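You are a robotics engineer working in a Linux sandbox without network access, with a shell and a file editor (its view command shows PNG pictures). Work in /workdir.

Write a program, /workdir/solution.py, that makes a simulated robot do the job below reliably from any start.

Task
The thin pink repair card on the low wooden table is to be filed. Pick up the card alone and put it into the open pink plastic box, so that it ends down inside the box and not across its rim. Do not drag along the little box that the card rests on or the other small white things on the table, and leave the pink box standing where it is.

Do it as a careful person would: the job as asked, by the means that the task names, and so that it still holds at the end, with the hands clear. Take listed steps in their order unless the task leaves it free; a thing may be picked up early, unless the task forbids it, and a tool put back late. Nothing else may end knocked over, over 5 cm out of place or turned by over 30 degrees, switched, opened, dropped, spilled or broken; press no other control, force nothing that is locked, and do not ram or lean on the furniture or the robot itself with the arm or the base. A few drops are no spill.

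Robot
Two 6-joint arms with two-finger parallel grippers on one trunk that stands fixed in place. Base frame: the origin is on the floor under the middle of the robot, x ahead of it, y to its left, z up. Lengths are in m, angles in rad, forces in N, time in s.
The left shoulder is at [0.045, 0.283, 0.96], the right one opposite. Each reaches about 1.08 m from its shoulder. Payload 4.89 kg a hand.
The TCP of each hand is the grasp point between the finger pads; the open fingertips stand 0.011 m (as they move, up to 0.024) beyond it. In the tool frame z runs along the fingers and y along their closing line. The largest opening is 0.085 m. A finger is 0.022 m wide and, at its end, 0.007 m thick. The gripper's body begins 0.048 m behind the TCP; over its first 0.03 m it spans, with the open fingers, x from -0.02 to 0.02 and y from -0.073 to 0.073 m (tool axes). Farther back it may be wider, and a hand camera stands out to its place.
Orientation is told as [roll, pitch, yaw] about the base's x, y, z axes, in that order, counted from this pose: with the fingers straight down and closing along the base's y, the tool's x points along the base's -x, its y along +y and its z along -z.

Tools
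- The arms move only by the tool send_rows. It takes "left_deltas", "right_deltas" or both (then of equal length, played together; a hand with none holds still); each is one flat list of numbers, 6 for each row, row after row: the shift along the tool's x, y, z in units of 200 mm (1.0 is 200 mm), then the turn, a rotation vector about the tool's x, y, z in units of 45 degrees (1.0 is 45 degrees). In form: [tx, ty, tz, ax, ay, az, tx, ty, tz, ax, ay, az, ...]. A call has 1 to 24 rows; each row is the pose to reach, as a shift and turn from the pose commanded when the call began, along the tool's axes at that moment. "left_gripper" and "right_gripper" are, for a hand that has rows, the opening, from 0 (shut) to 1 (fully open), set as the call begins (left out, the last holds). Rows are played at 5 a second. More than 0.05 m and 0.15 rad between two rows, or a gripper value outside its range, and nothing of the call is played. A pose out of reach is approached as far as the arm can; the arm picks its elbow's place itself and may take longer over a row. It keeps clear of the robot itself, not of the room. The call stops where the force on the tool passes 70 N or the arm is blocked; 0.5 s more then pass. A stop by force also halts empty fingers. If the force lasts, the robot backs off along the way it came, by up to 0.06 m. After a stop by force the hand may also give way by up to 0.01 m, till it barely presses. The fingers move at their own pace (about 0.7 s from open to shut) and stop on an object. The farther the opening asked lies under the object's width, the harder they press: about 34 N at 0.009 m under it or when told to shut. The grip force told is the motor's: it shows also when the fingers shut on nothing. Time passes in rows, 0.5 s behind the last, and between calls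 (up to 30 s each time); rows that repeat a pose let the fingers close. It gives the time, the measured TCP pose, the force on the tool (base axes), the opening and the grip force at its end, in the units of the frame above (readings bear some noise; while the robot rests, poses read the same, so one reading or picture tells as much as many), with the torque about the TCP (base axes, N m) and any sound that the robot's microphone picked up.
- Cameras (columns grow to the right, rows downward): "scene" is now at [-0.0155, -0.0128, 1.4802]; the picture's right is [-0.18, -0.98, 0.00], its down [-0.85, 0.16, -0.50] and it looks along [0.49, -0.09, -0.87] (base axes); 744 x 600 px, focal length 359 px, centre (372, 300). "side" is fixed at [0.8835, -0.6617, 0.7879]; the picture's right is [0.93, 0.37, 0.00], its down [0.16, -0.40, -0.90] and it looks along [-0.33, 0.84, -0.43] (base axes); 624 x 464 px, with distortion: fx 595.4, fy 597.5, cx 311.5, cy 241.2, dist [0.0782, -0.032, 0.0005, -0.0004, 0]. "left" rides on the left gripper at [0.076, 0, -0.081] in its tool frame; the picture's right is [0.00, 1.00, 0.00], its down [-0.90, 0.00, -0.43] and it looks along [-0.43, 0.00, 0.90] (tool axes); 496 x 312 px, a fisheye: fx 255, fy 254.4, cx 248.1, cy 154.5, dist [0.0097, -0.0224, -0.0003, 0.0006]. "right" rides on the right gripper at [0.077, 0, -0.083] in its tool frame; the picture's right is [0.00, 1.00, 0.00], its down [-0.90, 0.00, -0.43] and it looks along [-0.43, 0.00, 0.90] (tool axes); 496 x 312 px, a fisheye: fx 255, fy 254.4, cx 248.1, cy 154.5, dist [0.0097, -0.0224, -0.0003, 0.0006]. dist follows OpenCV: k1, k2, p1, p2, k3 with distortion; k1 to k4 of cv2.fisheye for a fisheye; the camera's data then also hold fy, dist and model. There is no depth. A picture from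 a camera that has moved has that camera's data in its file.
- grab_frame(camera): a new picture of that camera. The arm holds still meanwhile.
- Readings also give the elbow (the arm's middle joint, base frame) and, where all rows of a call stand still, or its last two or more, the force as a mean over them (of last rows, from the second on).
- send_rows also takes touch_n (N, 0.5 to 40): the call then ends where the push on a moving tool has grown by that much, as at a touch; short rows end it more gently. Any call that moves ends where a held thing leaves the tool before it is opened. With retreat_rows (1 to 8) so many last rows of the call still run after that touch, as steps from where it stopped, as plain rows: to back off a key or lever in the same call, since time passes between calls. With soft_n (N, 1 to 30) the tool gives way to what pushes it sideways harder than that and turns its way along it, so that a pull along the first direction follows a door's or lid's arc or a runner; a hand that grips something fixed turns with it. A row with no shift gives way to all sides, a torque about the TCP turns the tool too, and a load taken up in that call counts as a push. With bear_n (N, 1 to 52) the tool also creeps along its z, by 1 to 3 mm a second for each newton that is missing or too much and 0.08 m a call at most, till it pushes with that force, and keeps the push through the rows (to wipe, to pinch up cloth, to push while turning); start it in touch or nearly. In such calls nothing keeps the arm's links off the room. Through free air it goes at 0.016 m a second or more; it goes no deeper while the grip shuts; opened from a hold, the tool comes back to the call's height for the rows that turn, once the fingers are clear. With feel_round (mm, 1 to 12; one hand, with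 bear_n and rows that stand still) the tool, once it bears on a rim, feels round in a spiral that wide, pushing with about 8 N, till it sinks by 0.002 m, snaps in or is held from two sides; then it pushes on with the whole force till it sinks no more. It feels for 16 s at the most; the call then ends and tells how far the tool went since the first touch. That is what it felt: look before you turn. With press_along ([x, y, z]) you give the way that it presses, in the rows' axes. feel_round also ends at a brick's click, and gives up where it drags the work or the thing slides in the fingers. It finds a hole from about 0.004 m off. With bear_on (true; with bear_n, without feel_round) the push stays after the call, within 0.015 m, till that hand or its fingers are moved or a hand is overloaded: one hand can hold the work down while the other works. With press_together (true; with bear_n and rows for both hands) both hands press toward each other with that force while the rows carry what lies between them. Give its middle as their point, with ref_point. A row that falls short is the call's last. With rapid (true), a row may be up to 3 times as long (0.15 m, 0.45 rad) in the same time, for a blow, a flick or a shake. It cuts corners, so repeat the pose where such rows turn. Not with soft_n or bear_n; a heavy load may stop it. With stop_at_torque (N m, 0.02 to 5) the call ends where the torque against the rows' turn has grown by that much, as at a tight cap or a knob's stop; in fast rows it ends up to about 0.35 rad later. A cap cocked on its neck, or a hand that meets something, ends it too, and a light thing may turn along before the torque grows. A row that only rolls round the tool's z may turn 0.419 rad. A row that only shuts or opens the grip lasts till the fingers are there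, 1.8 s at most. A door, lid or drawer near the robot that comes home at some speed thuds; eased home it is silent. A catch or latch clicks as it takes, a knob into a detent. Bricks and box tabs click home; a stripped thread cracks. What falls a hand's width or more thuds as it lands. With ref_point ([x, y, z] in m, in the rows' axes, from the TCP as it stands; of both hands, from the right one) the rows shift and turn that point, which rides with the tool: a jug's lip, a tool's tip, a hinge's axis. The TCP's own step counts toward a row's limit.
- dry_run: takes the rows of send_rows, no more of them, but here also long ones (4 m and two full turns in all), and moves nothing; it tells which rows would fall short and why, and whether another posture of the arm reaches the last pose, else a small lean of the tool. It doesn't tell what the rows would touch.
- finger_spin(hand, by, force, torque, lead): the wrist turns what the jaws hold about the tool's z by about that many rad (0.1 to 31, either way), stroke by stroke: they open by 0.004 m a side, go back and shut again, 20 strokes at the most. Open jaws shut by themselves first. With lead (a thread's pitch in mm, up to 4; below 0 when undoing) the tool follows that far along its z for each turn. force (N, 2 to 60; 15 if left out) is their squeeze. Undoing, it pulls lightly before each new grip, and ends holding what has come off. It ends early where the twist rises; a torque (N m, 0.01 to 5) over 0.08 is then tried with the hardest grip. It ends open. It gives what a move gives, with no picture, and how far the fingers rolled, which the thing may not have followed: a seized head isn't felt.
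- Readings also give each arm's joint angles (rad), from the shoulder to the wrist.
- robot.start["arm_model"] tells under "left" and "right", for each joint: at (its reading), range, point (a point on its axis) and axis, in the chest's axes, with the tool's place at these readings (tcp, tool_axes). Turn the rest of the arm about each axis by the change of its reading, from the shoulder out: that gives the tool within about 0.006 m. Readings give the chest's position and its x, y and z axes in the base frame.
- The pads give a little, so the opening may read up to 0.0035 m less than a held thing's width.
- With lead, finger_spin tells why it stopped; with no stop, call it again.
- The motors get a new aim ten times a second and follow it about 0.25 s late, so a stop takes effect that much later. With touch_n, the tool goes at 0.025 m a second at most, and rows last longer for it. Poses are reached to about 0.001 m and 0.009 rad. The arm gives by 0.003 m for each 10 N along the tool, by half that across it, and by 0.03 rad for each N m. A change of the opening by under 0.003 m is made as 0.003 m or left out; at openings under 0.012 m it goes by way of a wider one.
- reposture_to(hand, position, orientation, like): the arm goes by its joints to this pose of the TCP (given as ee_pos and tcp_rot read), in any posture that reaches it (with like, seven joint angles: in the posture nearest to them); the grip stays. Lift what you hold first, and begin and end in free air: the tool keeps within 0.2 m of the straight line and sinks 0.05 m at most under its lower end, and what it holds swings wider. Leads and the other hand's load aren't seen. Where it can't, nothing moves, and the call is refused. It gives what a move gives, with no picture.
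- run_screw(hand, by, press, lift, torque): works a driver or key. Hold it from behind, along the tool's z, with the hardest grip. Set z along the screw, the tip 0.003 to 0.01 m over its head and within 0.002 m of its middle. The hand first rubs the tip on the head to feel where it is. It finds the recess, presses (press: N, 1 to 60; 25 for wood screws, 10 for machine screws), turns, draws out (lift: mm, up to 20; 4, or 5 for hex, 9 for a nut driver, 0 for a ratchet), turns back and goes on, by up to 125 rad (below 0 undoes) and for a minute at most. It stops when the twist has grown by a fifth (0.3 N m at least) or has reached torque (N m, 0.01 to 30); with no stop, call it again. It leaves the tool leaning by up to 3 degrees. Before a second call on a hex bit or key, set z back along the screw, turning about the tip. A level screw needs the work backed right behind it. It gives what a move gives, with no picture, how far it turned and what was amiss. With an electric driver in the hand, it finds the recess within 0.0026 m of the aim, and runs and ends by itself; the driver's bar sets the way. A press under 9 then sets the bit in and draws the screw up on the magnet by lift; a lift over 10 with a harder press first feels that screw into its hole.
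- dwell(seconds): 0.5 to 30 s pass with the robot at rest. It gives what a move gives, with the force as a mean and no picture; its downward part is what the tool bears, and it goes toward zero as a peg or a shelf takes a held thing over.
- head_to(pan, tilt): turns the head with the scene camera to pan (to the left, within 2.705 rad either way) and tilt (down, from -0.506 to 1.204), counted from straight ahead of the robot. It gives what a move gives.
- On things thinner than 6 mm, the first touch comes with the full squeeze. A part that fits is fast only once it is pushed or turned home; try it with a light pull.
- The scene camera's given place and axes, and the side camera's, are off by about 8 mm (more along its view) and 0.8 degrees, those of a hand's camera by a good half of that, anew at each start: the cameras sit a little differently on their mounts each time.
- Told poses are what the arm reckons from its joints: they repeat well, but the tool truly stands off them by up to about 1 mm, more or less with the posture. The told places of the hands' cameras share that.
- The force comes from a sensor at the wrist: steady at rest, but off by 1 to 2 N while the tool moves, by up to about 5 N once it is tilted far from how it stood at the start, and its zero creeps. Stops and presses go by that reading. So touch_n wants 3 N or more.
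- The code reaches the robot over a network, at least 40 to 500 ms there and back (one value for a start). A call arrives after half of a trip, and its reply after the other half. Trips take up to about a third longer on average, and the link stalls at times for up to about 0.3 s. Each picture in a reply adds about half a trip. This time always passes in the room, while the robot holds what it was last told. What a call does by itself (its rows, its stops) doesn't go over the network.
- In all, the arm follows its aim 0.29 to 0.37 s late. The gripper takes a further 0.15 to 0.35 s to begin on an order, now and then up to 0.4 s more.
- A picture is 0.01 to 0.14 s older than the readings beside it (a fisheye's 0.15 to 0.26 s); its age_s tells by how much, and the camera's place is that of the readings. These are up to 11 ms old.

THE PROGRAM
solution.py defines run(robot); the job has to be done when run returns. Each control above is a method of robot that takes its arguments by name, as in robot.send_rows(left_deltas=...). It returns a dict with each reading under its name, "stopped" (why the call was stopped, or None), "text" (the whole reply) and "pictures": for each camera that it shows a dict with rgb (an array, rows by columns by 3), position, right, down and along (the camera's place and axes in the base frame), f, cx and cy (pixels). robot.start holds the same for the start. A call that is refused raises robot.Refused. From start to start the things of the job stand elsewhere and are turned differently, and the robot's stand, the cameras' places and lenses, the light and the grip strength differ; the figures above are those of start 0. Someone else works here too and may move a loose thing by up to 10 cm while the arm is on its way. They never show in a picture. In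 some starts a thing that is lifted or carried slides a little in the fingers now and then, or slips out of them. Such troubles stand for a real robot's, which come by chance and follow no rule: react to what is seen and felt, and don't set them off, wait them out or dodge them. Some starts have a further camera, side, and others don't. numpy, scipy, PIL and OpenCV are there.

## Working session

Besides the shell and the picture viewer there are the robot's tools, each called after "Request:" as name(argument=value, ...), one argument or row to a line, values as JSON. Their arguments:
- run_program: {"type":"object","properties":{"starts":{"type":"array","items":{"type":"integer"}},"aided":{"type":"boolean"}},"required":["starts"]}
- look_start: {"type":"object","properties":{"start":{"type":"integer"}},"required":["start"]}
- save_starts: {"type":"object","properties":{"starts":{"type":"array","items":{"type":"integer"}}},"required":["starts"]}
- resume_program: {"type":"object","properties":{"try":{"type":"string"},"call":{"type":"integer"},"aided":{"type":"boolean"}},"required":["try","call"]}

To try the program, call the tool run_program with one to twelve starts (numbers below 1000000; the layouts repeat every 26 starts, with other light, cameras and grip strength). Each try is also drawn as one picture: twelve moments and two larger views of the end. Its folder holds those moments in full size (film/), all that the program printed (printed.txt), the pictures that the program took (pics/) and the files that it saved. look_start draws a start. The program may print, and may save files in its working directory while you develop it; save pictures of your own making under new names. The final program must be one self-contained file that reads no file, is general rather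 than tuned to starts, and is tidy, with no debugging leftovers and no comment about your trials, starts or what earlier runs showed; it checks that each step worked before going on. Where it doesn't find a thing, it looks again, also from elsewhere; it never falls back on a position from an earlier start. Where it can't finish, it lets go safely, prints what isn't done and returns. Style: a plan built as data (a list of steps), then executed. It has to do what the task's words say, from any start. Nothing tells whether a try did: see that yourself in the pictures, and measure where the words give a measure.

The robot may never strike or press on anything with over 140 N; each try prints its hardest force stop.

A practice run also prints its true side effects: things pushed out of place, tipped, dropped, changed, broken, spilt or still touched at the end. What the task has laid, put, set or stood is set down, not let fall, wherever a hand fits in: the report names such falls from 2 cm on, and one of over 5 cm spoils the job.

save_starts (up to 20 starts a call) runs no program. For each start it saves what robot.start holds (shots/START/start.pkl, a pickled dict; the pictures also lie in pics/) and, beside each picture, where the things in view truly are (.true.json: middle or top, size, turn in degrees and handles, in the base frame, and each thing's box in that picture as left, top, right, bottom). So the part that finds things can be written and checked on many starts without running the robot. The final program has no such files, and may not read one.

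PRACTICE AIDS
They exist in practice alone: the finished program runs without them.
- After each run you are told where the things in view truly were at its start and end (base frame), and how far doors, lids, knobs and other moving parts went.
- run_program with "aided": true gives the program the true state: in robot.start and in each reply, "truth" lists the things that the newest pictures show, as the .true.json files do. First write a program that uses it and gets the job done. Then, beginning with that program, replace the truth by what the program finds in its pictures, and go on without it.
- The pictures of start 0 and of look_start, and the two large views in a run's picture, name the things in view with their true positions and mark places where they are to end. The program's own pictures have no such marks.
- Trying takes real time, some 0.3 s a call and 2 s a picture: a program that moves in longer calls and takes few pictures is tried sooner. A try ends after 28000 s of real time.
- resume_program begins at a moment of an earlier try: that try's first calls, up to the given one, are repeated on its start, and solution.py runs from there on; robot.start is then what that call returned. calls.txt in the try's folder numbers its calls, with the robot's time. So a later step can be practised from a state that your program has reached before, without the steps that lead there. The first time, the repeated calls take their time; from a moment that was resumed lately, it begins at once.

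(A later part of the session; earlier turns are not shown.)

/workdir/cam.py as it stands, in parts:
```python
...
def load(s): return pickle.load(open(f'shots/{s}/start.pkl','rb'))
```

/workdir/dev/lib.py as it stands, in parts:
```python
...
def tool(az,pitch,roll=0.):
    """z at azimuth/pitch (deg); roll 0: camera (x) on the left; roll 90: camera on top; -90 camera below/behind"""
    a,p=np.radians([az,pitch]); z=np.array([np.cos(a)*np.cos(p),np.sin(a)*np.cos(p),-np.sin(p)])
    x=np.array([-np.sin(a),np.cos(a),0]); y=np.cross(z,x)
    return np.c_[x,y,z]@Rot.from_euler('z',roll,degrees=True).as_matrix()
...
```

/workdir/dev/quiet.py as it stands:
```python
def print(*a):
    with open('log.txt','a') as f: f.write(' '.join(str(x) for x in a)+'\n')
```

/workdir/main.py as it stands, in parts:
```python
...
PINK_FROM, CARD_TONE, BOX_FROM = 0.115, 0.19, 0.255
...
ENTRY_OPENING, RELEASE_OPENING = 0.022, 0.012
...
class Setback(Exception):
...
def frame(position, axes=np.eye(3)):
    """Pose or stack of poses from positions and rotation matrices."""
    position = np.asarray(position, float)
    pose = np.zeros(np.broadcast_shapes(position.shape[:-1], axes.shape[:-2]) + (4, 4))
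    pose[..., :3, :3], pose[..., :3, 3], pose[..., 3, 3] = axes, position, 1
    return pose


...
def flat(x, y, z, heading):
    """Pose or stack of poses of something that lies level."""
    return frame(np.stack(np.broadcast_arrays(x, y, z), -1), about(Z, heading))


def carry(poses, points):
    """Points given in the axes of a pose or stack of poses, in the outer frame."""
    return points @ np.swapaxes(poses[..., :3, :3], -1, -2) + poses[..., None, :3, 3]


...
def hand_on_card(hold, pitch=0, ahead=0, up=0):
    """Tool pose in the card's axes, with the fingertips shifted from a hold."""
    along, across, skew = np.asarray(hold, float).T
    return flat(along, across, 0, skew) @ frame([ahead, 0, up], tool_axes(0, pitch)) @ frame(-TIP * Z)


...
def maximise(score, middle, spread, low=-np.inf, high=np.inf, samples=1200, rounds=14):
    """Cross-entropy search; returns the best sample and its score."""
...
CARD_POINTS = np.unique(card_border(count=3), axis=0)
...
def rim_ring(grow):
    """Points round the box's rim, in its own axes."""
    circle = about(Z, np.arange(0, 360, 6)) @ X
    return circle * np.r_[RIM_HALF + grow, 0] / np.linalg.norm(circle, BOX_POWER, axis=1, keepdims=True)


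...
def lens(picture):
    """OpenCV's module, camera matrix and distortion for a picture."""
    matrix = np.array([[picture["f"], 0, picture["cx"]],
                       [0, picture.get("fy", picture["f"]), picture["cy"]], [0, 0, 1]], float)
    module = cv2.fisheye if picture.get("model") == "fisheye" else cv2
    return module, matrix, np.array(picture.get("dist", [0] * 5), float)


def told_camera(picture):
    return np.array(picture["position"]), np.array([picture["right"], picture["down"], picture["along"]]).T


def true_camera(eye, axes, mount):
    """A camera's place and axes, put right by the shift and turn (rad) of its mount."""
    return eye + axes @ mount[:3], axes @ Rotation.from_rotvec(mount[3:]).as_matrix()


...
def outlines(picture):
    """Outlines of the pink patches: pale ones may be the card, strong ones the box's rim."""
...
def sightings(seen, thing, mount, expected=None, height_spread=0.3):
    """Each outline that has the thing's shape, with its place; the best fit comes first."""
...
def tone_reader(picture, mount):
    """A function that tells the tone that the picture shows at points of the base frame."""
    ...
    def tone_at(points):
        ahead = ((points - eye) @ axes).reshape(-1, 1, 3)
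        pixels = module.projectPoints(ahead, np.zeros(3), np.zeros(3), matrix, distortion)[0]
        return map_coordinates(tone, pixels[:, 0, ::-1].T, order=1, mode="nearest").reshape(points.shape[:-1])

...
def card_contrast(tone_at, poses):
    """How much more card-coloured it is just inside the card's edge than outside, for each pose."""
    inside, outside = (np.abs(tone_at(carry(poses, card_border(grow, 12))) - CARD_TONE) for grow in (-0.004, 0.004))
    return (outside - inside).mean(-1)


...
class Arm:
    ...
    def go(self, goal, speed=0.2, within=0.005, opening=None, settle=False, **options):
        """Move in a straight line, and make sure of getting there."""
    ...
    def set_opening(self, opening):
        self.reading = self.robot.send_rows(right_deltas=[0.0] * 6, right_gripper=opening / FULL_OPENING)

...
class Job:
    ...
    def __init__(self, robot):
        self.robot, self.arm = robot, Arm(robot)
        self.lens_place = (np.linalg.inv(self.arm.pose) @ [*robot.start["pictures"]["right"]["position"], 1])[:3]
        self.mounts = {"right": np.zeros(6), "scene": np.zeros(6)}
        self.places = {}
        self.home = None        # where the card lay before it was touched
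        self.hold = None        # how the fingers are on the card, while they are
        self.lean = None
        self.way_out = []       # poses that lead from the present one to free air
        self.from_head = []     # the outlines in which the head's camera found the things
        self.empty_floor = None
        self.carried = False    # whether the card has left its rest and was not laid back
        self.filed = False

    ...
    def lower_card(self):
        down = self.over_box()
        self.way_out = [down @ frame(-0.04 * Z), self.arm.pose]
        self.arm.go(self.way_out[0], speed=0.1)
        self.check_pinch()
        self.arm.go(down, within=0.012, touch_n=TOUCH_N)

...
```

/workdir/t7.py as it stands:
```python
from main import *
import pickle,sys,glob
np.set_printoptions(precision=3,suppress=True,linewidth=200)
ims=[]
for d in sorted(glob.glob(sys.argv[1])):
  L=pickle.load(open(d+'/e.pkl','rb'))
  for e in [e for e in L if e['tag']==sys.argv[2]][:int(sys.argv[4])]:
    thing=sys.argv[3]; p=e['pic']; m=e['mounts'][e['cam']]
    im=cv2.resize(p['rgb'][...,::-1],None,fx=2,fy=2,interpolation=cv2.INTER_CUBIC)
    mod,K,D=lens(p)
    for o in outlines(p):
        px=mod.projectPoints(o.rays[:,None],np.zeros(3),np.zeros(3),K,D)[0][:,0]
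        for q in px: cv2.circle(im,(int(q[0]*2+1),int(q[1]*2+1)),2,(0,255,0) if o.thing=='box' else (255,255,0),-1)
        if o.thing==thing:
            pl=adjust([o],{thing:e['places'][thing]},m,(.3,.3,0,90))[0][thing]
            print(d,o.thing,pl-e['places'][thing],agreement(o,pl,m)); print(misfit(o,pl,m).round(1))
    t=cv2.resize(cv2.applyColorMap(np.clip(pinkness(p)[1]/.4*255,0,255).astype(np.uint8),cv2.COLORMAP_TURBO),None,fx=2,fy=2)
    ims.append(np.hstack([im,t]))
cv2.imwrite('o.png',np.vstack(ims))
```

```bash
cd /workdir && python - <<'E'
s=open('main.py').read()
s=s.replace('''        self.way_out = [down @ frame(-0.04 * Z), self.arm.pose]''','''        self.way_out = [frame(0.035 * Z) @ down, self.arm.pose]''')
s=s.replace('''        self.hold = None
        self.arm.set_opening(RELEASE_OPENING)
        self.way_out = [frame(0.05 * Z) @ self.way_out[0]]
        self.arm.go(self.arm.pose @ frame(-0.038 * Z), speed=0.025, within=0.01)
''','''        off_card = self.arm.pose @ frame(-0.038 * Z)
        self.hold, self.way_out = None, [frame(0.05 * Z) @ off_card]
        self.arm.set_opening(RELEASE_OPENING)
        self.arm.go(off_card, speed=0.025, within=0.01)
''')
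open('main.py','w').write(s)
E
cat main.py dev/wrap.py > solution.py && python -c "import solution"
```

```text
(no output)
```

Request:
run_program(
  starts=[26,27,28,29,30,31,32,33,34,35,36,37],
  aided=true,
)

```text
start 26: the program ran to its end; ended at 50 s after 33 calls; force stops 0; side effects: none; picture: runs/014_start26/film.png
truly, at the start (base frame, m): index card middle [0.577, 0.061, 0.33], turned 45.0 degrees; pink box top [0.832, -0.051, 0.304], turned 50.0 degrees; black cable middle [0.717, -0.111, 0.303]; lid middle [0.58, -0.014, 0.322], turned 145.0 degrees; empty earphone case middle [0.58, -0.014, 0.312], turned 145.0 degrees; black work shoe middle [0.955, 0.247, 0.519], turned -137.0 degrees; power bank middle [0.668, 0.002, 0.311], turned 17.0 degrees; lid middle [0.577, 0.061, 0.324], turned 15.0 degrees; pink lunch box middle [0.832, -0.051, 0.334], turned 50.0 degrees; empty tack box middle [0.577, 0.061, 0.313], turned 15.0 degrees; low wooden table top [0.721, -0.028, 0.3], turned 45.0 degrees; black work shoe middle [1.039, 0.163, 0.519], turned -137.0 degrees; navy running shoe middle [0.864, 0.447, 0.368], turned 138.0 degrees
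truly, at the end (base frame, m): index card middle [0.831, -0.048, 0.305], turned 48.0 degrees; pink box top [0.832, -0.051, 0.304], turned 50.0 degrees; lid middle [0.58, -0.014, 0.322], turned 145.0 degrees; empty earphone case middle [0.58, -0.014, 0.312], turned 145.0 degrees; black cable middle [0.717, -0.111, 0.303]; black work shoe middle [0.955, 0.247, 0.519], turned -137.0 degrees; lid middle [0.577, 0.061, 0.324], turned 15.0 degrees; power bank middle [0.668, 0.002, 0.311], turned 17.0 degrees; empty tack box middle [0.577, 0.061, 0.313], turned 15.0 degrees; pink lunch box middle [0.832, -0.051, 0.334], turned 50.0 degrees; black work shoe middle [1.039, 0.163, 0.519], turned -137.0 degrees; navy running shoe middle [0.864, 0.447, 0.368], turned 138.0 degrees
Done: the card lies in the pink box.

start 27: the program ran to its end; ended at 320 s after 195 calls; force stops 0; side effects: none; picture: runs/014_start27/film.png
truly, at the start (base frame, m): index card middle [0.612, 0.026, 0.33], turned 45.0 degrees; pink box top [0.882, -0.101, 0.304], turned -41.0 degrees; lid middle [0.612, 0.026, 0.324], turned 15.0 degrees; empty tack box middle [0.612, 0.026, 0.313], turned 15.0 degrees; lid middle [0.615, -0.049, 0.322], turned 145.0 degrees; empty earphone case middle [0.615, -0.049, 0.312], turned 145.0 degrees; power bank middle [0.703, -0.033, 0.311], turned 17.0 degrees; black plimsoll middle [0.461, 0.352, 0.25], turned -136.0 degrees; grey running shoe middle [0.304, 0.246, 0.287], turned 130.0 degrees; black cable middle [0.752, -0.146, 0.303]
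truly, at the end (base frame, m): index card middle [0.607, 0.028, 0.33], turned 20.0 degrees; pink box top [0.882, -0.101, 0.304], turned -41.0 degrees; lid middle [0.612, 0.026, 0.324], turned 15.0 degrees; empty tack box middle [0.612, 0.026, 0.313], turned 15.0 degrees; lid middle [0.615, -0.049, 0.322], turned 145.0 degrees; empty earphone case middle [0.615, -0.049, 0.312], turned 145.0 degrees; black cable middle [0.752, -0.146, 0.303]; power bank middle [0.703, -0.033, 0.311], turned 17.0 degrees; black plimsoll middle [0.461, 0.352, 0.25], turned -136.0 degrees; grey running shoe middle [0.304, 0.246, 0.287], turned 130.0 degrees; pink lunch box middle [0.882, -0.101, 0.334], turned -41.0 degrees; low wooden table top [0.757, -0.064, 0.3], turned 45.0 degrees
Could not bring it over the box: the box is not where it was
Could not find the card in the box: the card does not show on the floor of the box
Could not bring it over the box: the box is not where it was
Could not find the card in the box: the card does not show on the floor of the box
Could not bring it over the box: the box is not where it was
Could not find the card in the box: the card does not show on the floor of the box
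Could not bring it over the box: the box is not where it was
Could not find the card in the box: the card does not show on the floor of the box
Could not bring it over the box: the box is not where it was
Could not find the card in the box: the card does not show on the floor of the box
Not done: the card is not in the pink box.

start 28: the program ran to its end; ended at 279 s after 181 calls; force stops 0; side effects: none; picture: runs/014_start28/film.png
truly, at the start (base frame, m): index card middle [0.577, 0.061, 0.33], turned 45.0 degrees; pink box top [0.873, -0.074, 0.304], turned 129.0 degrees; lid middle [0.577, 0.061, 0.324], turned 15.0 degrees; empty tack box middle [0.577, 0.061, 0.313], turned 15.0 degrees; lid middle [0.58, -0.014, 0.322], turned 145.0 degrees; empty earphone case middle [0.58, -0.014, 0.312], turned 145.0 degrees; power bank middle [0.668, 0.002, 0.311], turned 17.0 degrees; black cable middle [0.717, -0.111, 0.303]; black plimsoll middle [0.426, 0.388, 0.25], turned -136.0 degrees; grey running shoe middle [0.269, 0.281, 0.287], turned 130.0 degrees; pink lunch box middle [0.873, -0.074, 0.334], turned 129.0 degrees; black work shoe middle [0.955, 0.247, 0.519], turned -137.0 degrees
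truly, at the end (base frame, m): index card middle [0.573, 0.064, 0.33], turned 21.0 degrees; pink box top [0.873, -0.074, 0.304], turned 129.0 degrees; lid middle [0.577, 0.061, 0.324], turned 15.0 degrees; empty tack box middle [0.577, 0.061, 0.313], turned 15.0 degrees; lid middle [0.58, -0.014, 0.322], turned 145.0 degrees; empty earphone case middle [0.58, -0.014, 0.312], turned 145.0 degrees; black cable middle [0.717, -0.111, 0.303]; power bank middle [0.668, 0.002, 0.311], turned 17.0 degrees; black plimsoll middle [0.426, 0.388, 0.25], turned -136.0 degrees; grey running shoe middle [0.269, 0.281, 0.287], turned 130.0 degrees; black work shoe middle [0.955, 0.247, 0.519], turned -137.0 degrees; pink lunch box middle [0.873, -0.074, 0.334], turned 129.0 degrees
Could not bring it over the box: the box is not where it was
Could not find the card in the box: the card does not show on the floor of the box
Could not bring it over the box: the box is not where it was
Could not find the card in the box: the card does not show on the floor of the box
Could not bring it over the box: the box is not where it was
Could not find the card in the box: the card does not show on the floor of the box
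Could not bring it over the box: the box is not where it was
Could not find the card in the box: the card does not show on the floor of the box
Could not bring it over the box: the box is not where it was
Could not find the card in the box: the card does not show on the floor of the box
Not done: the card is not in the pink box.

start 29: the program ran to its end; ended at 71 s after 47 calls; force stops 0; side effects: none; picture: runs/014_start29/film.png
truly, at the start (base frame, m): index card middle [0.648, 0.061, 0.33], turned 45.0 degrees; pink box top [0.926, -0.098, 0.304], turned 139.0 degrees; black cable middle [0.788, -0.111, 0.303]; pink lunch box middle [0.926, -0.098, 0.334], turned 139.0 degrees; lid middle [0.651, -0.014, 0.322], turned 145.0 degrees; power bank middle [0.739, 0.002, 0.311], turned 17.0 degrees; empty earphone case middle [0.651, -0.014, 0.312], turned 145.0 degrees; lid middle [0.648, 0.061, 0.324], turned 15.0 degrees; grey running shoe middle [0.339, 0.281, 0.287], turned 130.0 degrees; empty tack box middle [0.648, 0.061, 0.313], turned 15.0 degrees; black plimsoll middle [0.496, 0.388, 0.25], turned -136.0 degrees; low wooden table top [0.792, -0.028, 0.3], turned 45.0 degrees
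truly, at the end (base frame, m): index card middle [0.923, -0.102, 0.305], turned -37.0 degrees; pink box top [0.926, -0.098, 0.304], turned 139.0 degrees; lid middle [0.651, -0.014, 0.322], turned 145.0 degrees; empty earphone case middle [0.651, -0.014, 0.312], turned 145.0 degrees; lid middle [0.648, 0.061, 0.324], turned 15.0 degrees; black cable middle [0.788, -0.111, 0.303]; grey running shoe middle [0.339, 0.281, 0.287], turned 130.0 degrees; empty tack box middle [0.648, 0.061, 0.313], turned 15.0 degrees; black plimsoll middle [0.496, 0.388, 0.25], turned -136.0 degrees; power bank middle [0.739, 0.002, 0.311], turned 17.0 degrees
Done: the card lies in the pink box.

start 30: the program ran to its end; ended at 51 s after 33 calls; force stops 0; side effects: none; picture: runs/014_start30/film.png
truly, at the start (base frame, m): index card middle [0.612, 0.167, 0.33], turned 45.0 degrees; pink box top [0.907, 0.026, 0.304], turned 46.0 degrees; lid middle [0.612, 0.167, 0.324], turned 15.0 degrees; empty tack box middle [0.612, 0.167, 0.313], turned 15.0 degrees; black plimsoll middle [0.461, 0.494, 0.25], turned -136.0 degrees; lid middle [0.615, 0.092, 0.322], turned 145.0 degrees; grey running shoe middle [0.304, 0.387, 0.287], turned 130.0 degrees; empty earphone case middle [0.615, 0.092, 0.312], turned 145.0 degrees; power bank middle [0.703, 0.108, 0.311], turned 17.0 degrees; black cable middle [0.752, -0.005, 0.303]; black work shoe middle [0.99, 0.353, 0.519], turned -137.0 degrees
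truly, at the end (base frame, m): index card middle [0.9, 0.034, 0.305], turned 46.0 degrees; pink box top [0.907, 0.026, 0.304], turned 46.0 degrees; lid middle [0.612, 0.167, 0.324], turned 15.0 degrees; empty tack box middle [0.612, 0.167, 0.313], turned 15.0 degrees; black plimsoll middle [0.461, 0.494, 0.25], turned -136.0 degrees; lid middle [0.615, 0.092, 0.322], turned 145.0 degrees; black cable middle [0.752, -0.005, 0.303]; grey running shoe middle [0.304, 0.387, 0.287], turned 130.0 degrees; empty earphone case middle [0.615, 0.092, 0.312], turned 145.0 degrees; power bank middle [0.703, 0.108, 0.311], turned 17.0 degrees; black work shoe middle [0.99, 0.353, 0.519], turned -137.0 degrees
Done: the card lies in the pink box.

start 31: the program ran to its end; ended at 67 s after 47 calls; force stops 0; side effects: none; picture: runs/014_start31/film.png
truly, at the start (base frame, m): index card middle [0.648, 0.061, 0.33], turned 45.0 degrees; pink box top [0.936, -0.078, 0.304], turned -41.0 degrees; lid middle [0.648, 0.061, 0.324], turned 15.0 degrees; empty tack box middle [0.648, 0.061, 0.313], turned 15.0 degrees; black cable middle [0.788, -0.111, 0.303]; lid middle [0.651, -0.014, 0.322], turned 145.0 degrees; empty earphone case middle [0.651, -0.014, 0.312], turned 145.0 degrees; grey running shoe middle [0.339, 0.281, 0.287], turned 130.0 degrees; black plimsoll middle [0.496, 0.388, 0.25], turned -136.0 degrees; power bank middle [0.739, 0.002, 0.311], turned 17.0 degrees
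truly, at the end (base frame, m): index card middle [0.933, -0.082, 0.305], turned -37.0 degrees; pink box top [0.936, -0.078, 0.304], turned -41.0 degrees; lid middle [0.651, -0.014, 0.322], turned 145.0 degrees; lid middle [0.648, 0.061, 0.324], turned 15.0 degrees; empty earphone case middle [0.651, -0.014, 0.312], turned 145.0 degrees; empty tack box middle [0.648, 0.061, 0.313], turned 15.0 degrees; black cable middle [0.788, -0.111, 0.303]; power bank middle [0.739, 0.002, 0.311], turned 17.0 degrees; grey running shoe middle [0.339, 0.281, 0.287], turned 130.0 degrees; black plimsoll middle [0.496, 0.388, 0.25], turned -136.0 degrees
Done: the card lies in the pink box.

start 32: the program ran to its end; ended at 65 s after 47 calls; force stops 0; side effects: none; picture: runs/014_start32/film.png
truly, at the start (base frame, m): index card middle [0.612, 0.096, 0.33], turned 45.0 degrees; pink box top [0.882, -0.048, 0.304], turned 143.0 degrees; lid middle [0.615, 0.021, 0.322], turned 145.0 degrees; black cable middle [0.752, -0.075, 0.303]; empty earphone case middle [0.615, 0.021, 0.312], turned 145.0 degrees; lid middle [0.612, 0.096, 0.324], turned 15.0 degrees; empty tack box middle [0.612, 0.096, 0.313], turned 15.0 degrees; power bank middle [0.703, 0.038, 0.311], turned 17.0 degrees
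truly, at the end (base frame, m): index card middle [0.881, -0.051, 0.305], turned -32.0 degrees; pink box top [0.882, -0.048, 0.304], turned 143.0 degrees; lid middle [0.615, 0.021, 0.322], turned 145.0 degrees; empty earphone case middle [0.615, 0.021, 0.312], turned 145.0 degrees; black cable middle [0.752, -0.075, 0.303]; lid middle [0.612, 0.096, 0.324], turned 15.0 degrees; power bank middle [0.703, 0.038, 0.311], turned 17.0 degrees; empty tack box middle [0.612, 0.096, 0.313], turned 15.0 degrees
Done: the card lies in the pink box.

start 33: the program ran to its end; ended at 55 s after 33 calls; force stops 0; side effects: none; picture: runs/014_start33/film.png
truly, at the start (base frame, m): index card middle [0.612, 0.096, 0.33], turned 45.0 degrees; pink box top [0.913, -0.056, 0.304], turned -137.0 degrees; black cable middle [0.752, -0.075, 0.303]; lid middle [0.612, 0.096, 0.324], turned 15.0 degrees; empty tack box middle [0.612, 0.096, 0.313], turned 15.0 degrees; black work shoe middle [0.99, 0.282, 0.519], turned -137.0 degrees; lid middle [0.615, 0.021, 0.322], turned 145.0 degrees; empty earphone case middle [0.615, 0.021, 0.312], turned 145.0 degrees; power bank middle [0.703, 0.038, 0.311], turned 17.0 degrees; pink lunch box middle [0.913, -0.056, 0.334], turned -137.0 degrees
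truly, at the end (base frame, m): index card middle [0.911, -0.053, 0.305], turned 40.0 degrees; pink box top [0.913, -0.056, 0.304], turned -137.0 degrees; lid middle [0.615, 0.021, 0.322], turned 145.0 degrees; lid middle [0.612, 0.096, 0.324], turned 15.0 degrees; empty earphone case middle [0.615, 0.021, 0.312], turned 145.0 degrees; empty tack box middle [0.612, 0.096, 0.313], turned 15.0 degrees; black cable middle [0.752, -0.075, 0.303]; black work shoe middle [0.99, 0.282, 0.519], turned -137.0 degrees; power bank middle [0.703, 0.038, 0.311], turned 17.0 degrees
Done: the card lies in the pink box.

start 34: the program ran to its end; ended at 255 s after 167 calls; force stops 0; side effects: none; picture: runs/014_start34/film.png
truly, at the start (base frame, m): index card middle [0.577, 0.061, 0.33], turned 45.0 degrees; pink box top [0.853, -0.066, 0.304], turned 45.0 degrees; empty tack box middle [0.577, 0.061, 0.313], turned 15.0 degrees; lid middle [0.58, -0.014, 0.322], turned 145.0 degrees; empty earphone case middle [0.58, -0.014, 0.312], turned 145.0 degrees; power bank middle [0.668, 0.002, 0.311], turned 17.0 degrees; black cable middle [0.717, -0.111, 0.303]; black plimsoll middle [0.426, 0.388, 0.25], turned -136.0 degrees; grey running shoe middle [0.269, 0.281, 0.287], turned 130.0 degrees; black work shoe middle [0.955, 0.247, 0.519], turned -137.0 degrees; pink lunch box middle [0.853, -0.066, 0.334], turned 45.0 degrees
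truly, at the end (base frame, m): index card middle [0.584, 0.066, 0.33], turned 45.0 degrees; pink box top [0.853, -0.066, 0.304], turned 45.0 degrees; empty tack box middle [0.577, 0.061, 0.313], turned 15.0 degrees; lid middle [0.58, -0.014, 0.322], turned 145.0 degrees; empty earphone case middle [0.58, -0.014, 0.312], turned 145.0 degrees; black cable middle [0.717, -0.111, 0.303]; power bank middle [0.668, 0.002, 0.311], turned 17.0 degrees; black plimsoll middle [0.426, 0.388, 0.25], turned -136.0 degrees; grey running shoe middle [0.269, 0.281, 0.287], turned 130.0 degrees; pink lunch box middle [0.853, -0.066, 0.334], turned 45.0 degrees; black work shoe middle [0.955, 0.247, 0.519], turned -137.0 degrees
Could not bring it over the box: the box is not where it was
Could not find the card in the box: the card does not show on the floor of the box
Could not bring it over the box: the box is not where it was
Could not find the card in the box: the card does not show on the floor of the box
Could not bring it over the box: the box is not where it was
Could not find the card in the box: the card does not show on the floor of the box
Could not bring it over the box: the box is not where it was
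Could not find the card in the box: the card does not show on the floor of the box
Could not bring it over the box: the box is not where it was
Could not find the card in the box: the card does not show on the floor of the box
Not done: the card is not in the pink box.

start 35: the program ran to its end; ended at 74 s after 47 calls; force stops 0; side effects: none; picture: runs/014_start35/film.png
truly, at the start (base frame, m): index card middle [0.648, 0.061, 0.33], turned 45.0 degrees; pink box top [0.926, -0.103, 0.304], turned -46.0 degrees; lid middle [0.648, 0.061, 0.324], turned 15.0 degrees; empty tack box middle [0.648, 0.061, 0.313], turned 15.0 degrees; lid middle [0.651, -0.014, 0.322], turned 145.0 degrees; empty earphone case middle [0.651, -0.014, 0.312], turned 145.0 degrees; black plimsoll middle [0.496, 0.388, 0.25], turned -136.0 degrees; black cable middle [0.788, -0.111, 0.303]; power bank middle [0.739, 0.002, 0.311], turned 17.0 degrees; grey running shoe middle [0.339, 0.281, 0.287], turned 130.0 degrees
truly, at the end (base frame, m): index card middle [0.923, -0.107, 0.305], turned -41.0 degrees; pink box top [0.926, -0.103, 0.304], turned -46.0 degrees; lid middle [0.651, -0.014, 0.322], turned 145.0 degrees; empty earphone case middle [0.651, -0.014, 0.312], turned 145.0 degrees; lid middle [0.648, 0.061, 0.324], turned 15.0 degrees; empty tack box middle [0.648, 0.061, 0.313], turned 15.0 degrees; black cable middle [0.788, -0.111, 0.303]; power bank middle [0.739, 0.002, 0.311], turned 17.0 degrees; black plimsoll middle [0.496, 0.388, 0.25], turned -136.0 degrees; grey running shoe middle [0.339, 0.281, 0.287], turned 130.0 degrees
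Done: the card lies in the pink box.

start 36: the program ran to its end; ended at 72 s after 47 calls; force stops 0; side effects: none; picture: runs/014_start36/film.png
truly, at the start (base frame, m): index card middle [0.612, 0.026, 0.33], turned 45.0 degrees; pink box top [0.886, -0.11, 0.304], turned -47.0 degrees; black cable middle [0.752, -0.146, 0.303]; lid middle [0.612, 0.026, 0.324], turned 15.0 degrees; empty tack box middle [0.612, 0.026, 0.313], turned 15.0 degrees; black plimsoll middle [0.461, 0.352, 0.25], turned -136.0 degrees; pink lunch box middle [0.886, -0.11, 0.334], turned -47.0 degrees
truly, at the end (base frame, m): index card middle [0.884, -0.112, 0.305], turned -42.0 degrees; pink box top [0.886, -0.11, 0.304], turned -47.0 degrees; lid middle [0.615, -0.049, 0.322], turned 145.0 degrees; empty earphone case middle [0.615, -0.049, 0.312], turned 145.0 degrees; black cable middle [0.752, -0.146, 0.303]; lid middle [0.612, 0.026, 0.324], turned 15.0 degrees; power bank middle [0.703, -0.033, 0.311], turned 17.0 degrees; empty tack box middle [0.612, 0.026, 0.313], turned 15.0 degrees; black plimsoll middle [0.461, 0.352, 0.25], turned -136.0 degrees; pink lunch box middle [0.886, -0.11, 0.334], turned -47.0 degrees; low wooden table top [0.757, -0.064, 0.3], turned 45.0 degrees
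Done: the card lies in the pink box.

start 37: the program ran to its end; ended at 50 s after 33 calls; force stops 0; side effects: none; picture: runs/014_start37/film.png
truly, at the start (base frame, m): index card middle [0.577, 0.132, 0.33], turned 45.0 degrees; pink box top [0.882, -0.027, 0.304], turned -128.0 degrees; lid middle [0.577, 0.132, 0.324], turned 15.0 degrees; empty tack box middle [0.577, 0.132, 0.313], turned 15.0 degrees; lid middle [0.58, 0.057, 0.322], turned 145.0 degrees; empty earphone case middle [0.58, 0.057, 0.312], turned 145.0 degrees; power bank middle [0.668, 0.073, 0.311], turned 17.0 degrees; black plimsoll middle [0.426, 0.458, 0.25], turned -136.0 degrees; black cable middle [0.717, -0.04, 0.303]; grey running shoe middle [0.269, 0.352, 0.287], turned 130.0 degrees; black work shoe middle [0.955, 0.318, 0.519], turned -137.0 degrees
truly, at the end (base frame, m): index card middle [0.884, -0.024, 0.305], turned 51.0 degrees; pink box top [0.882, -0.027, 0.304], turned -128.0 degrees; lid middle [0.577, 0.132, 0.324], turned 15.0 degrees; empty tack box middle [0.577, 0.132, 0.313], turned 15.0 degrees; lid middle [0.58, 0.057, 0.322], turned 145.0 degrees; empty earphone case middle [0.58, 0.057, 0.312], turned 145.0 degrees; power bank middle [0.668, 0.073, 0.311], turned 17.0 degrees; black cable middle [0.717, -0.04, 0.303]; black plimsoll middle [0.426, 0.458, 0.25], turned -136.0 degrees; grey running shoe middle [0.269, 0.352, 0.287], turned 130.0 degrees; black work shoe middle [0.955, 0.318, 0.519], turned -137.0 degrees
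Done: the card lies in the pink box.
```

```bash
cd /workdir && python t7.py 'runs/014_start[23][784]' hover_over_box box 1 | cut -c1-220; grep -h "track ('box" runs/014*/log.txt | sort | uniq -c
```

```text
runs/014_start27 box [0.006 0.011 0.    1.314] 0.3375
[-15.1 -11.1  -5.6   0.    5.6   8.9   1.3   0.5   0.1  -0.3  -0.3  -0.6  -0.1  -0.7   0.4  -0.9  -0.2  -0.2   0.2  -0.3  -0.3   0.    1.4   1.3   1.9   1.8   3.4   4.2   5.6   8.2   8.6  11.    4.6
  -0.2  -3.1   0.4  -3.   -3.4  -3.3   0.5  -5.4  -4.4  -4.8  -6.2 -11.2 -18.1 -23.2 -26.5 -15.6 -12.1 -10.2  -6.8  -2.6   3.    6.7   7.4   7.3   7.4   7.6   7.9   7.6   8.    8.9  10.5  12.4  11.8
   7.4   4.1   3.1   4.7   0.3  -0.5  -6.3  -7.8  -9.3 -10.  -10.7 -11.5 -13.2 -16.3]
runs/014_start28 box [-0.003  0.013  0.    16.729] 0.3
[  3.2  -0.2  -4.2  -7.1  -9.4  -9.7  -7.8  -3.5   0.8   6.2   6.7   3.7  -0.2   0.7   4.4  -0.4  -2.9  -3.1  -1.2   0.    1.9   1.6   0.3  -5.4  -5.3  -4.5  -3.8  -2.7  -1.1  -0.1  -0.3   0.5   1.7
   0.4  -7.2 -12.2 -17.4 -23.2 -29.1 -35.8 -38.9 -33.2 -34.6 -27.  -23.5 -21.9 -21.1 -23.7 -28.  -31.7 -26.8 -33.  -28.1 -16.8  -9.3  -0.7   2.6   4.7   5.4   5.9   6.5   6.9   7.1   7.5   3.7  -0.1
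  -4.6  -9.9 -14.6 -13.8 -11.9  -9.7  -7.3  -5.   -2.3   0.2   2.3   3.8   4.9   4.5]
runs/014_start34 box [-0.003  0.002  0.     3.155] 0.55
[-3.8 -0.1  3.3  6.9 10.7 14.5 10.8  4.8  5.2  1.5  0.2  0.1 -1.  -0.7 -0.7 -0.3  2.3  3.5  3.5  3.6  2.4  1.8  1.5  0.5  0.1 -0.4 -0.3 -0.3  0.1  0.5  0.5 -0.6 -0.9 -1.8 -1.5  0.4  2.4  1.8  2.3
  1.8  1.4  1.7  4.3  9.3 10.9 16.4 16.5 19.7 21.5 21.9 23.2 23.8 24.  23.  21.8 20.2 18.7 17.  14.7 12.8 10.6  8.2  6.6  5.   3.7  2.9  2.1  1.8  1.9  2.   1.8  1.6  2.   2.   2.1  1.9  1.9  0.1
 -5.5 -6.3]
runs/014_start37 box [-0.001 -0.     0.     1.762] 0.8375
[-2.1  0.3  3.4  6.7 10.  13.  11.   9.6  2.2  1.2  1.1  0.4 -0.6 -1.6 -0.9 -0.9 -0.2  0.5  1.4  4.7  4.5  4.8  3.7  3.   3.   2.   1.   0.8  0.1 -0.2 -0.1 -0.2  0.   0.5 -0.5 -0.5 -0.9 -0.9 -0.7
  0.9  1.1  0.1  1.1  1.4  1.5  1.3  1.5  1.6  1.7  2.2  2.   2.2  2.1  2.3  2.6  2.6  2.6  2.8  2.7  2.6  3.4  3.1  1.5  1.9  2.2  2.3  2.4  2.2  2.2  2.3  2.4  2.4  2.7  3.   2.8  2.7  2.7  1.9
 -0.9 -3.4]
      1       track ('box', 'right') 0.0026446903330029385
      1       track ('box', 'right') 0.0033283936207428185
      1       track ('box', 'right') 0.003347343208927044
      1       track ('box', 'right') 0.0035719468130757854
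      1       track ('box', 'right') 0.0036617461375701523
      1       track ('box', 'right') 0.003867671535963929
      1       track ('box', 'right') 0.004224224409146125
      1       track ('box', 'right') 0.004656070874085918
      1       track ('box', 'right') 0.0071664828962335735
     15       track ('box', 'right') None
```

View /workdir/o.png

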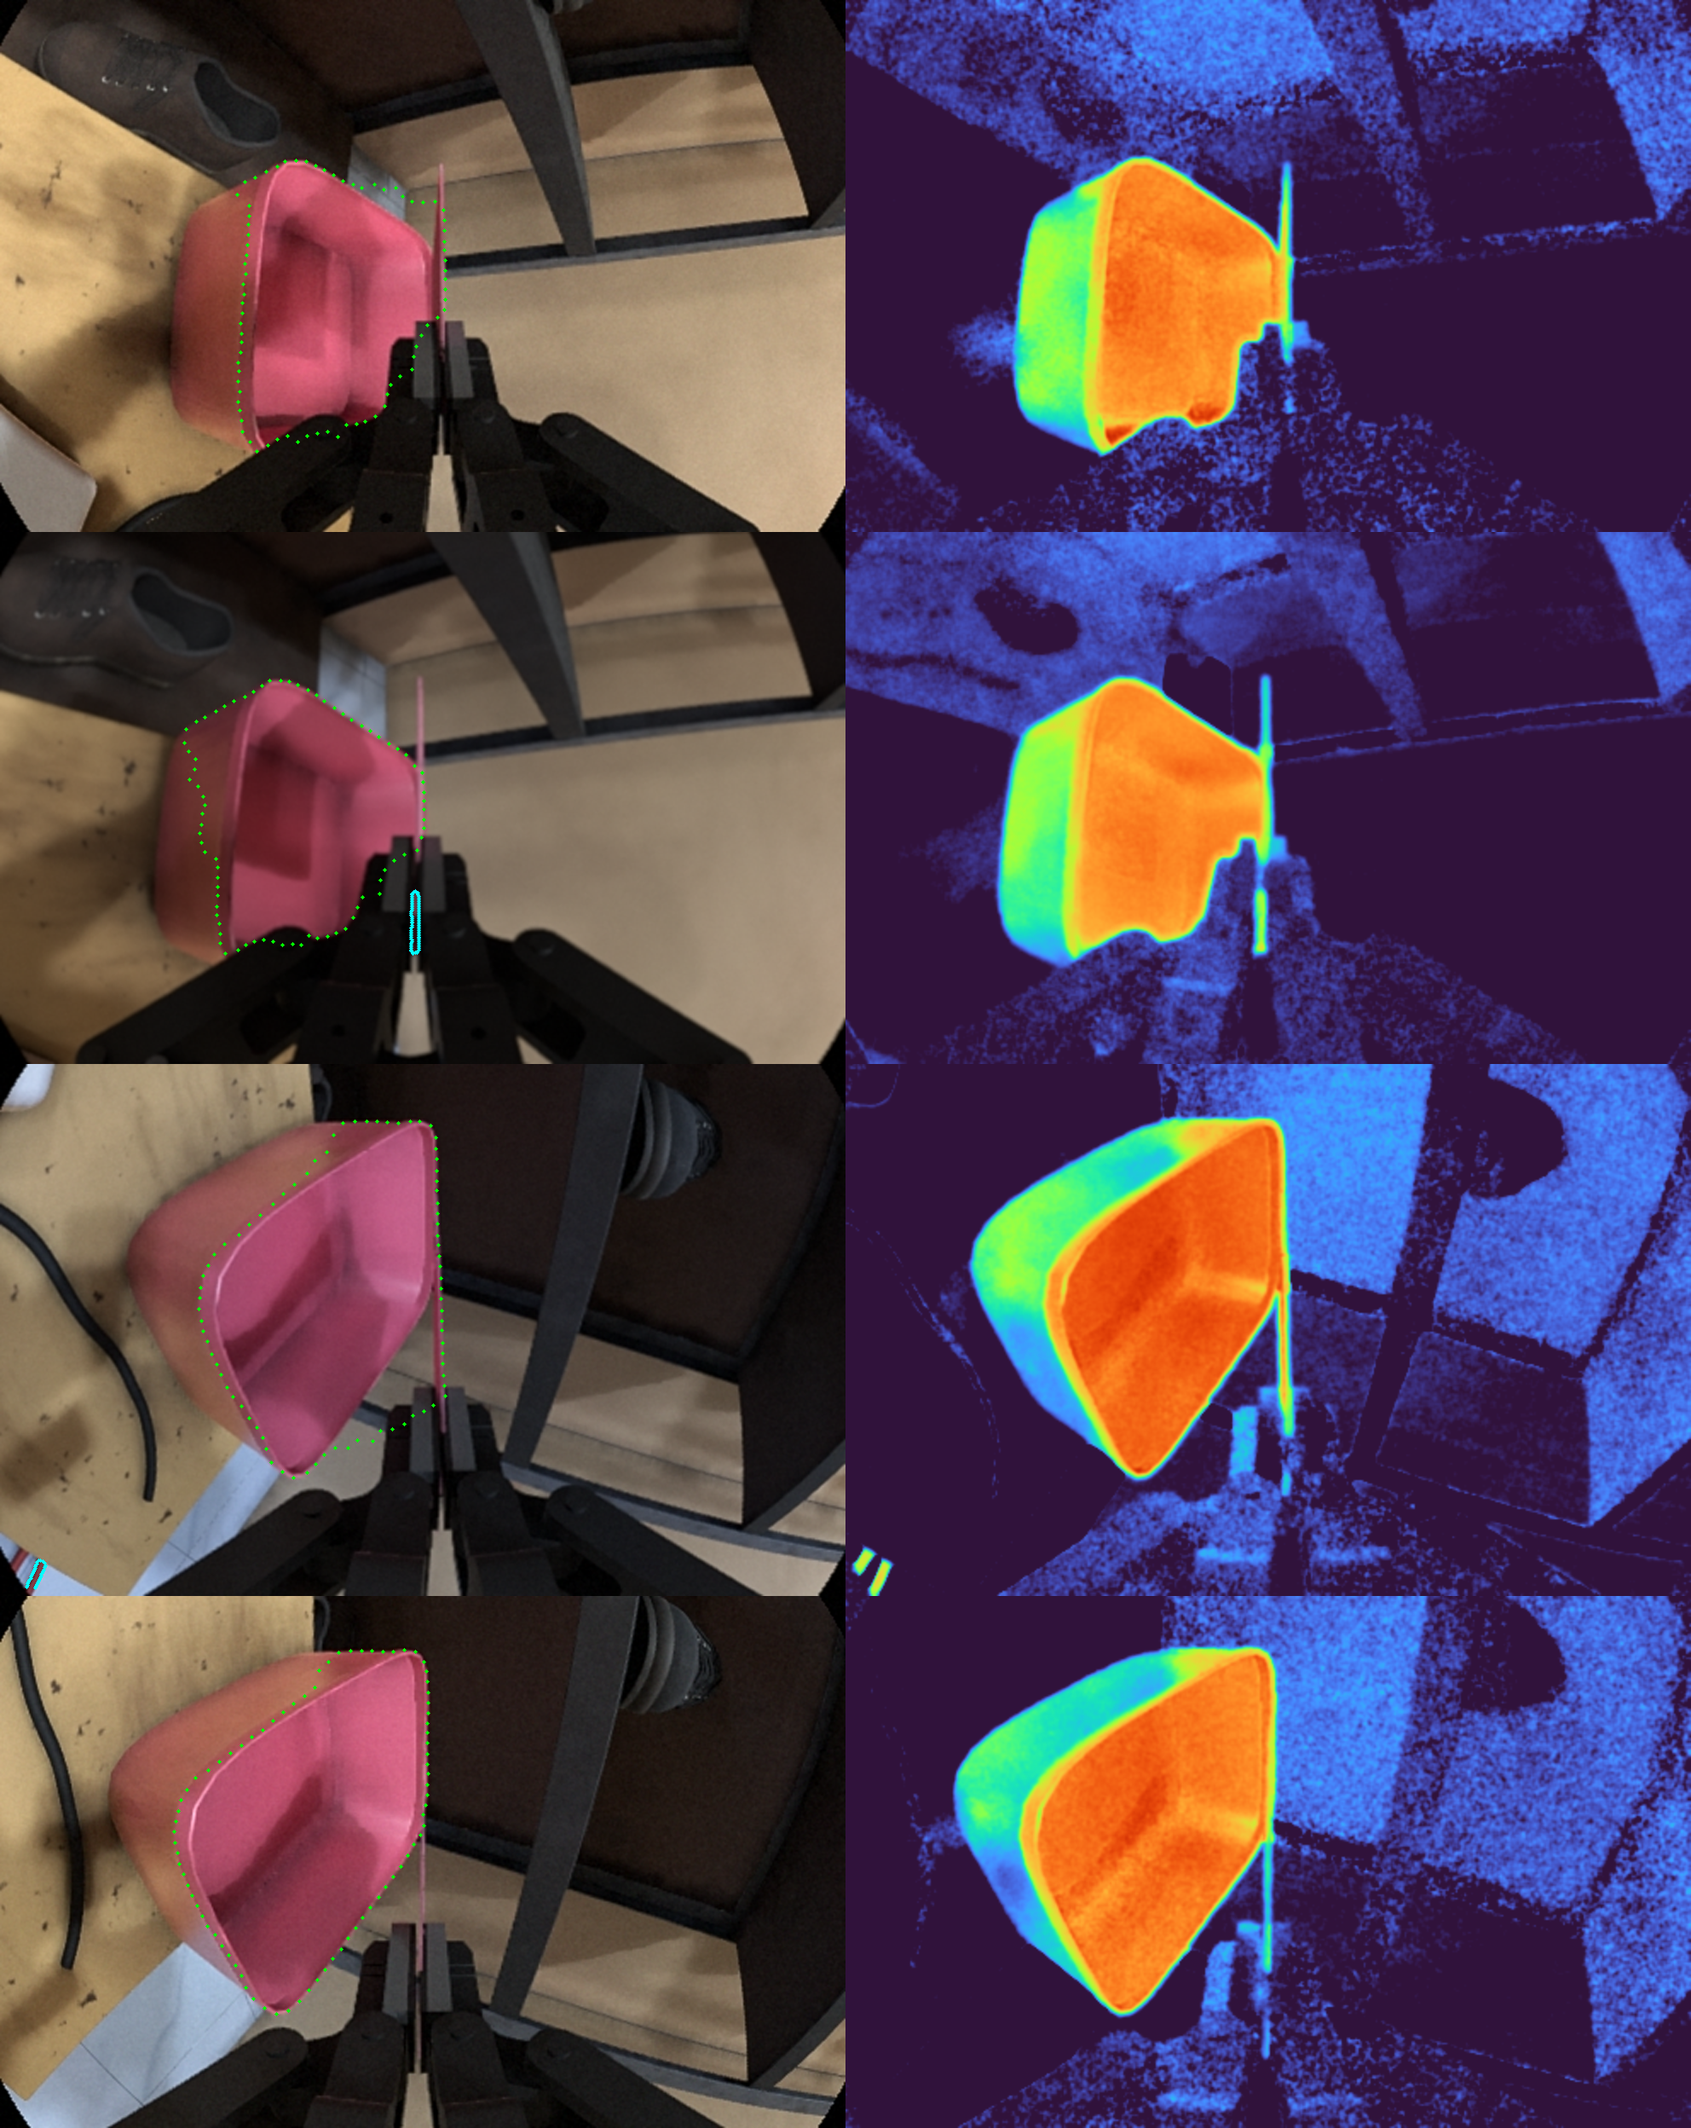

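```bash
cd /workdir && cat > t9.py <<'E'
from main import *
import pickle,sys,glob,time
np.set_printoptions(precision=3,suppress=True,linewidth=200)
def rim_contrast(tone_at, poses):
    inside, outside = (np.clip(tone_at(carry(poses, rim_ring(grow))), CARD_TONE, BOX_FROM+.02) for grow in (-0.005, 0.005))
    return (inside-outside).mean(-1)/(BOX_FROM+.02-CARD_TONE)
rng=np.random.default_rng(1)
for d in sorted(glob.glob('runs/01[34]*')):
  L=pickle.load(open(d+'/e.pkl','rb'))
  for e in [e for e in L if e['tag']=='hover_over_box'][:1]:
    T=tone_reader(e['pic'],e['mounts']['right']); b=e['places']['box']
    def search(b0):
        p,v=maximise(lambda p: rim_contrast(T,flat(p[:,0],p[:,1],b[2],p[:,2])),b0[[0,1,3]],[.04,.04,10],samples=600,rounds=10)
        return p-b[[0,1,3]],round(float(v),2)
    sh=lambda r: max(rim_contrast(T,flat(*(b+[r*np.cos(a),r*np.sin(a),0,0]))) for a in np.arange(0,6.28,.4))
    a=rng.uniform(0,6.28)
    print(d[5:],'%.2f'%rim_contrast(T,flat(*b)),search(b),'shifted max %.2f %.2f %.2f'%(sh(.01),sh(.02),sh(.05)),search(b+[.07*np.cos(a),.07*np.sin(a),0,15]))
E
python t9.py; grep -h "  inspect" runs/014*/log.txt | awk '{print $NF}' | tr '\n' ' '
```

```text
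013_start0 0.85 (array([0.002, 0.002, 1.093]), 0.92) shifted max 0.55 0.41 0.30 (array([0.002, 0.002, 1.098]), 0.92)
013_start1 0.69 (array([0.001, 0.002, 0.99 ]), 0.71) shifted max 0.42 0.41 0.17 (array([0.001, 0.002, 1.007]), 0.71)
013_start18 0.66 (array([ 0.002,  0.003, -0.286]), 0.7) shifted max 0.52 0.37 0.25 (array([ 0.002,  0.003, -0.286]), 0.7)
013_start4 0.65 (array([ 0.001, -0.002, -0.931]), 0.7) shifted max 0.63 0.41 0.28 (array([ 0.001, -0.002, -0.93 ]), 0.7)
014_start26 0.83 (array([0.001, 0.002, 1.83 ]), 0.87) shifted max 0.56 0.40 0.30 (array([0.001, 0.002, 1.825]), 0.87)
014_start27 0.51 (array([ 0.002,  0.001, -1.554]), 0.54) shifted max 0.36 0.33 0.17 (array([ 0.002,  0.001, -1.557]), 0.54)
014_start28 0.48 (array([-0.001,  0.001,  5.078]), 0.51) shifted max 0.32 0.28 0.20 (array([-0.001,  0.001,  5.079]), 0.51)
014_start29 0.53 (array([ 0.001,  0.001, -3.528]), 0.56) shifted max 0.37 0.26 0.18 (array([ 0.001,  0.001, -3.521]), 0.56)
014_start30 0.76 (array([0.001, 0.002, 1.249]), 0.79) shifted max 0.69 0.42 0.32 (array([0.001, 0.002, 1.256]), 0.79)
014_start31 0.60 (array([-0.001,  0.002, -0.868]), 0.65) shifted max 0.35 0.38 0.21 (array([-0.001,  0.002, -0.86 ]), 0.65)
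014_start32 0.68 (array([ 0.002,  0.002, -0.108]), 0.69) shifted max 0.38 0.34 0.17 (array([ 0.002,  0.002, -0.109]), 0.69)
014_start33 0.84 (array([0.001, 0.002, 1.392]), 0.94) shifted max 0.57 0.38 0.26 (array([0.001, 0.002, 1.384]), 0.94)
014_start34 0.83 (array([0.001, 0.002, 1.738]), 0.91) shifted max 0.56 0.39 0.28 (array([0.001, 0.002, 1.734]), 0.91)
014_start35 0.69 (array([-0.002, -0.001,  1.203]), 0.69) shifted max 0.48 0.37 0.25 (array([-0.002, -0.001,  1.204]), 0.69)
014_start36 0.52 (array([ 0.   ,  0.003, -0.471]), 0.56) shifted max 0.35 0.29 0.19 (array([ 0.   ,  0.003, -0.507]), 0.56)
014_start37 0.87 (array([0.002, 0.002, 0.144]), 0.94) shifted max 0.60 0.41 0.26 (array([0.002, 0.002, 0.129]), 0.94)
np.float32(0.10923677)) np.float32(0.06899553)) np.float32(0.06867515)) np.float32(0.07046197)) np.float32(0.06941702)) np.float32(0.0694473)) np.float32(0.10047662)) np.float32(0.10133072)) np.float32(0.10307004)) np.float32(0.10177597)) np.float32(0.09986011)) np.float32(0.10151366)) np.float32(0.09542785)) np.float32(0.09350142)) np.float32(0.08641482)) np.float32(0.09806148)) np.float32(0.097563796)) np.float32(0.101483226)) np.float32(0.09982518)) np.float32(0.098279215)) np.float32(0.09686013)) np.float32(0.0833681)) np.float32(0.09862298)) np.float32(0.09842267)) 
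```

```bash
cd /workdir && cat > t10.py <<'E'
from main import *
import pickle,sys,glob,time
np.set_printoptions(precision=4,suppress=True,linewidth=200)
ims=[]
for d in sorted(glob.glob(sys.argv[1])):
  L=pickle.load(open(d+'/e.pkl','rb'))
  for e in [e for e in L if e['tag']=='inspect_hold'][:1]:
    p=e['pic']; m=e['mounts']['scene']; T=tone_reader(p,m); tool=e['tool']
    hold,best=maximise(lambda holds: card_contrast(T, tool @ np.linalg.inv(hand_on_card(holds))),e['hold'], [0.005, 0.005, 8], samples=600, rounds=6)
    S=sightings(outlines(p),'box',m,e['places']['box'],0)
    print(d[5:],hold-e['hold'],'%.3f'%best,S and S[0][1]-e['places']['box'])
    eye,ax=true_camera(*told_camera(p),m); mod,K,D=lens(p)
    px=mod.projectPoints(((carry(tool@np.linalg.inv(hand_on_card(hold)),CARD_POINTS)-eye)@ax)[:,None],np.zeros(3),np.zeros(3),K,D)[0][:,0]
    c=px.mean(0).astype(int); im=cv2.resize(p['rgb'][c[1]-55:c[1]+25,c[0]-30:c[0]+50,::-1],None,fx=5,fy=5,interpolation=cv2.INTER_CUBIC)
    for q in px: cv2.circle(im,tuple(((q-c+[30.5,55.5])*5).astype(int).tolist()),2,(0,255,0),-1)
    ims.append(im)
while len(ims)%4: ims.append(ims[0]*0)
cv2.imwrite('o.png',np.vstack([np.hstack(ims[i:i+4]) for i in range(0,len(ims),4)]))
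E
python t10.py 'runs/014*'
```

```text
014_start26 [-0.0019  0.0008 -0.223 ] 0.109 [-0.0005 -0.0001  0.     -0.4724]
014_start27 [-0.0002 -0.0024 -0.1495] 0.069 [-0.0007  0.0001  0.     -0.0957]
014_start28 [-0.0011 -0.0002  0.1219] 0.100 [ 0.0004 -0.0008  0.     -0.1904]
014_start29 [-0.0025 -0.0016  0.563 ] 0.102 [ 0.0009 -0.0005  0.     -0.0815]
014_start30 [-0.0015 -0.0006  1.737 ] 0.095 [ 0.0007 -0.0003  0.     -0.0194]
014_start31 [ 0.0014 -0.0007  0.6772] 0.094 [ 0.0009 -0.0006  0.      0.0407]
014_start32 [-0.0012 -0.0002  0.6041] 0.086 [-0.0001 -0.0003  0.      0.3337]
014_start33 [-0.0019 -0.0013  1.5934] 0.098 [ 0.0001 -0.0005  0.      0.104 ]
014_start34 [-0.0008  0.0003  0.0493] 0.098 [0.0008 0.001  0.     0.6535]
014_start35 [-0.0033 -0.0015  0.3536] 0.083 [ 0.001  -0.0012  0.     -0.1954]
014_start36 [-0.0014 -0.0007  0.2565] 0.099 [-0.0001 -0.0009  0.     -0.4492]
014_start37 [-0.0016 -0.002   1.2597] 0.098 [-0.0001  0.001   0.     -0.254 ]
```

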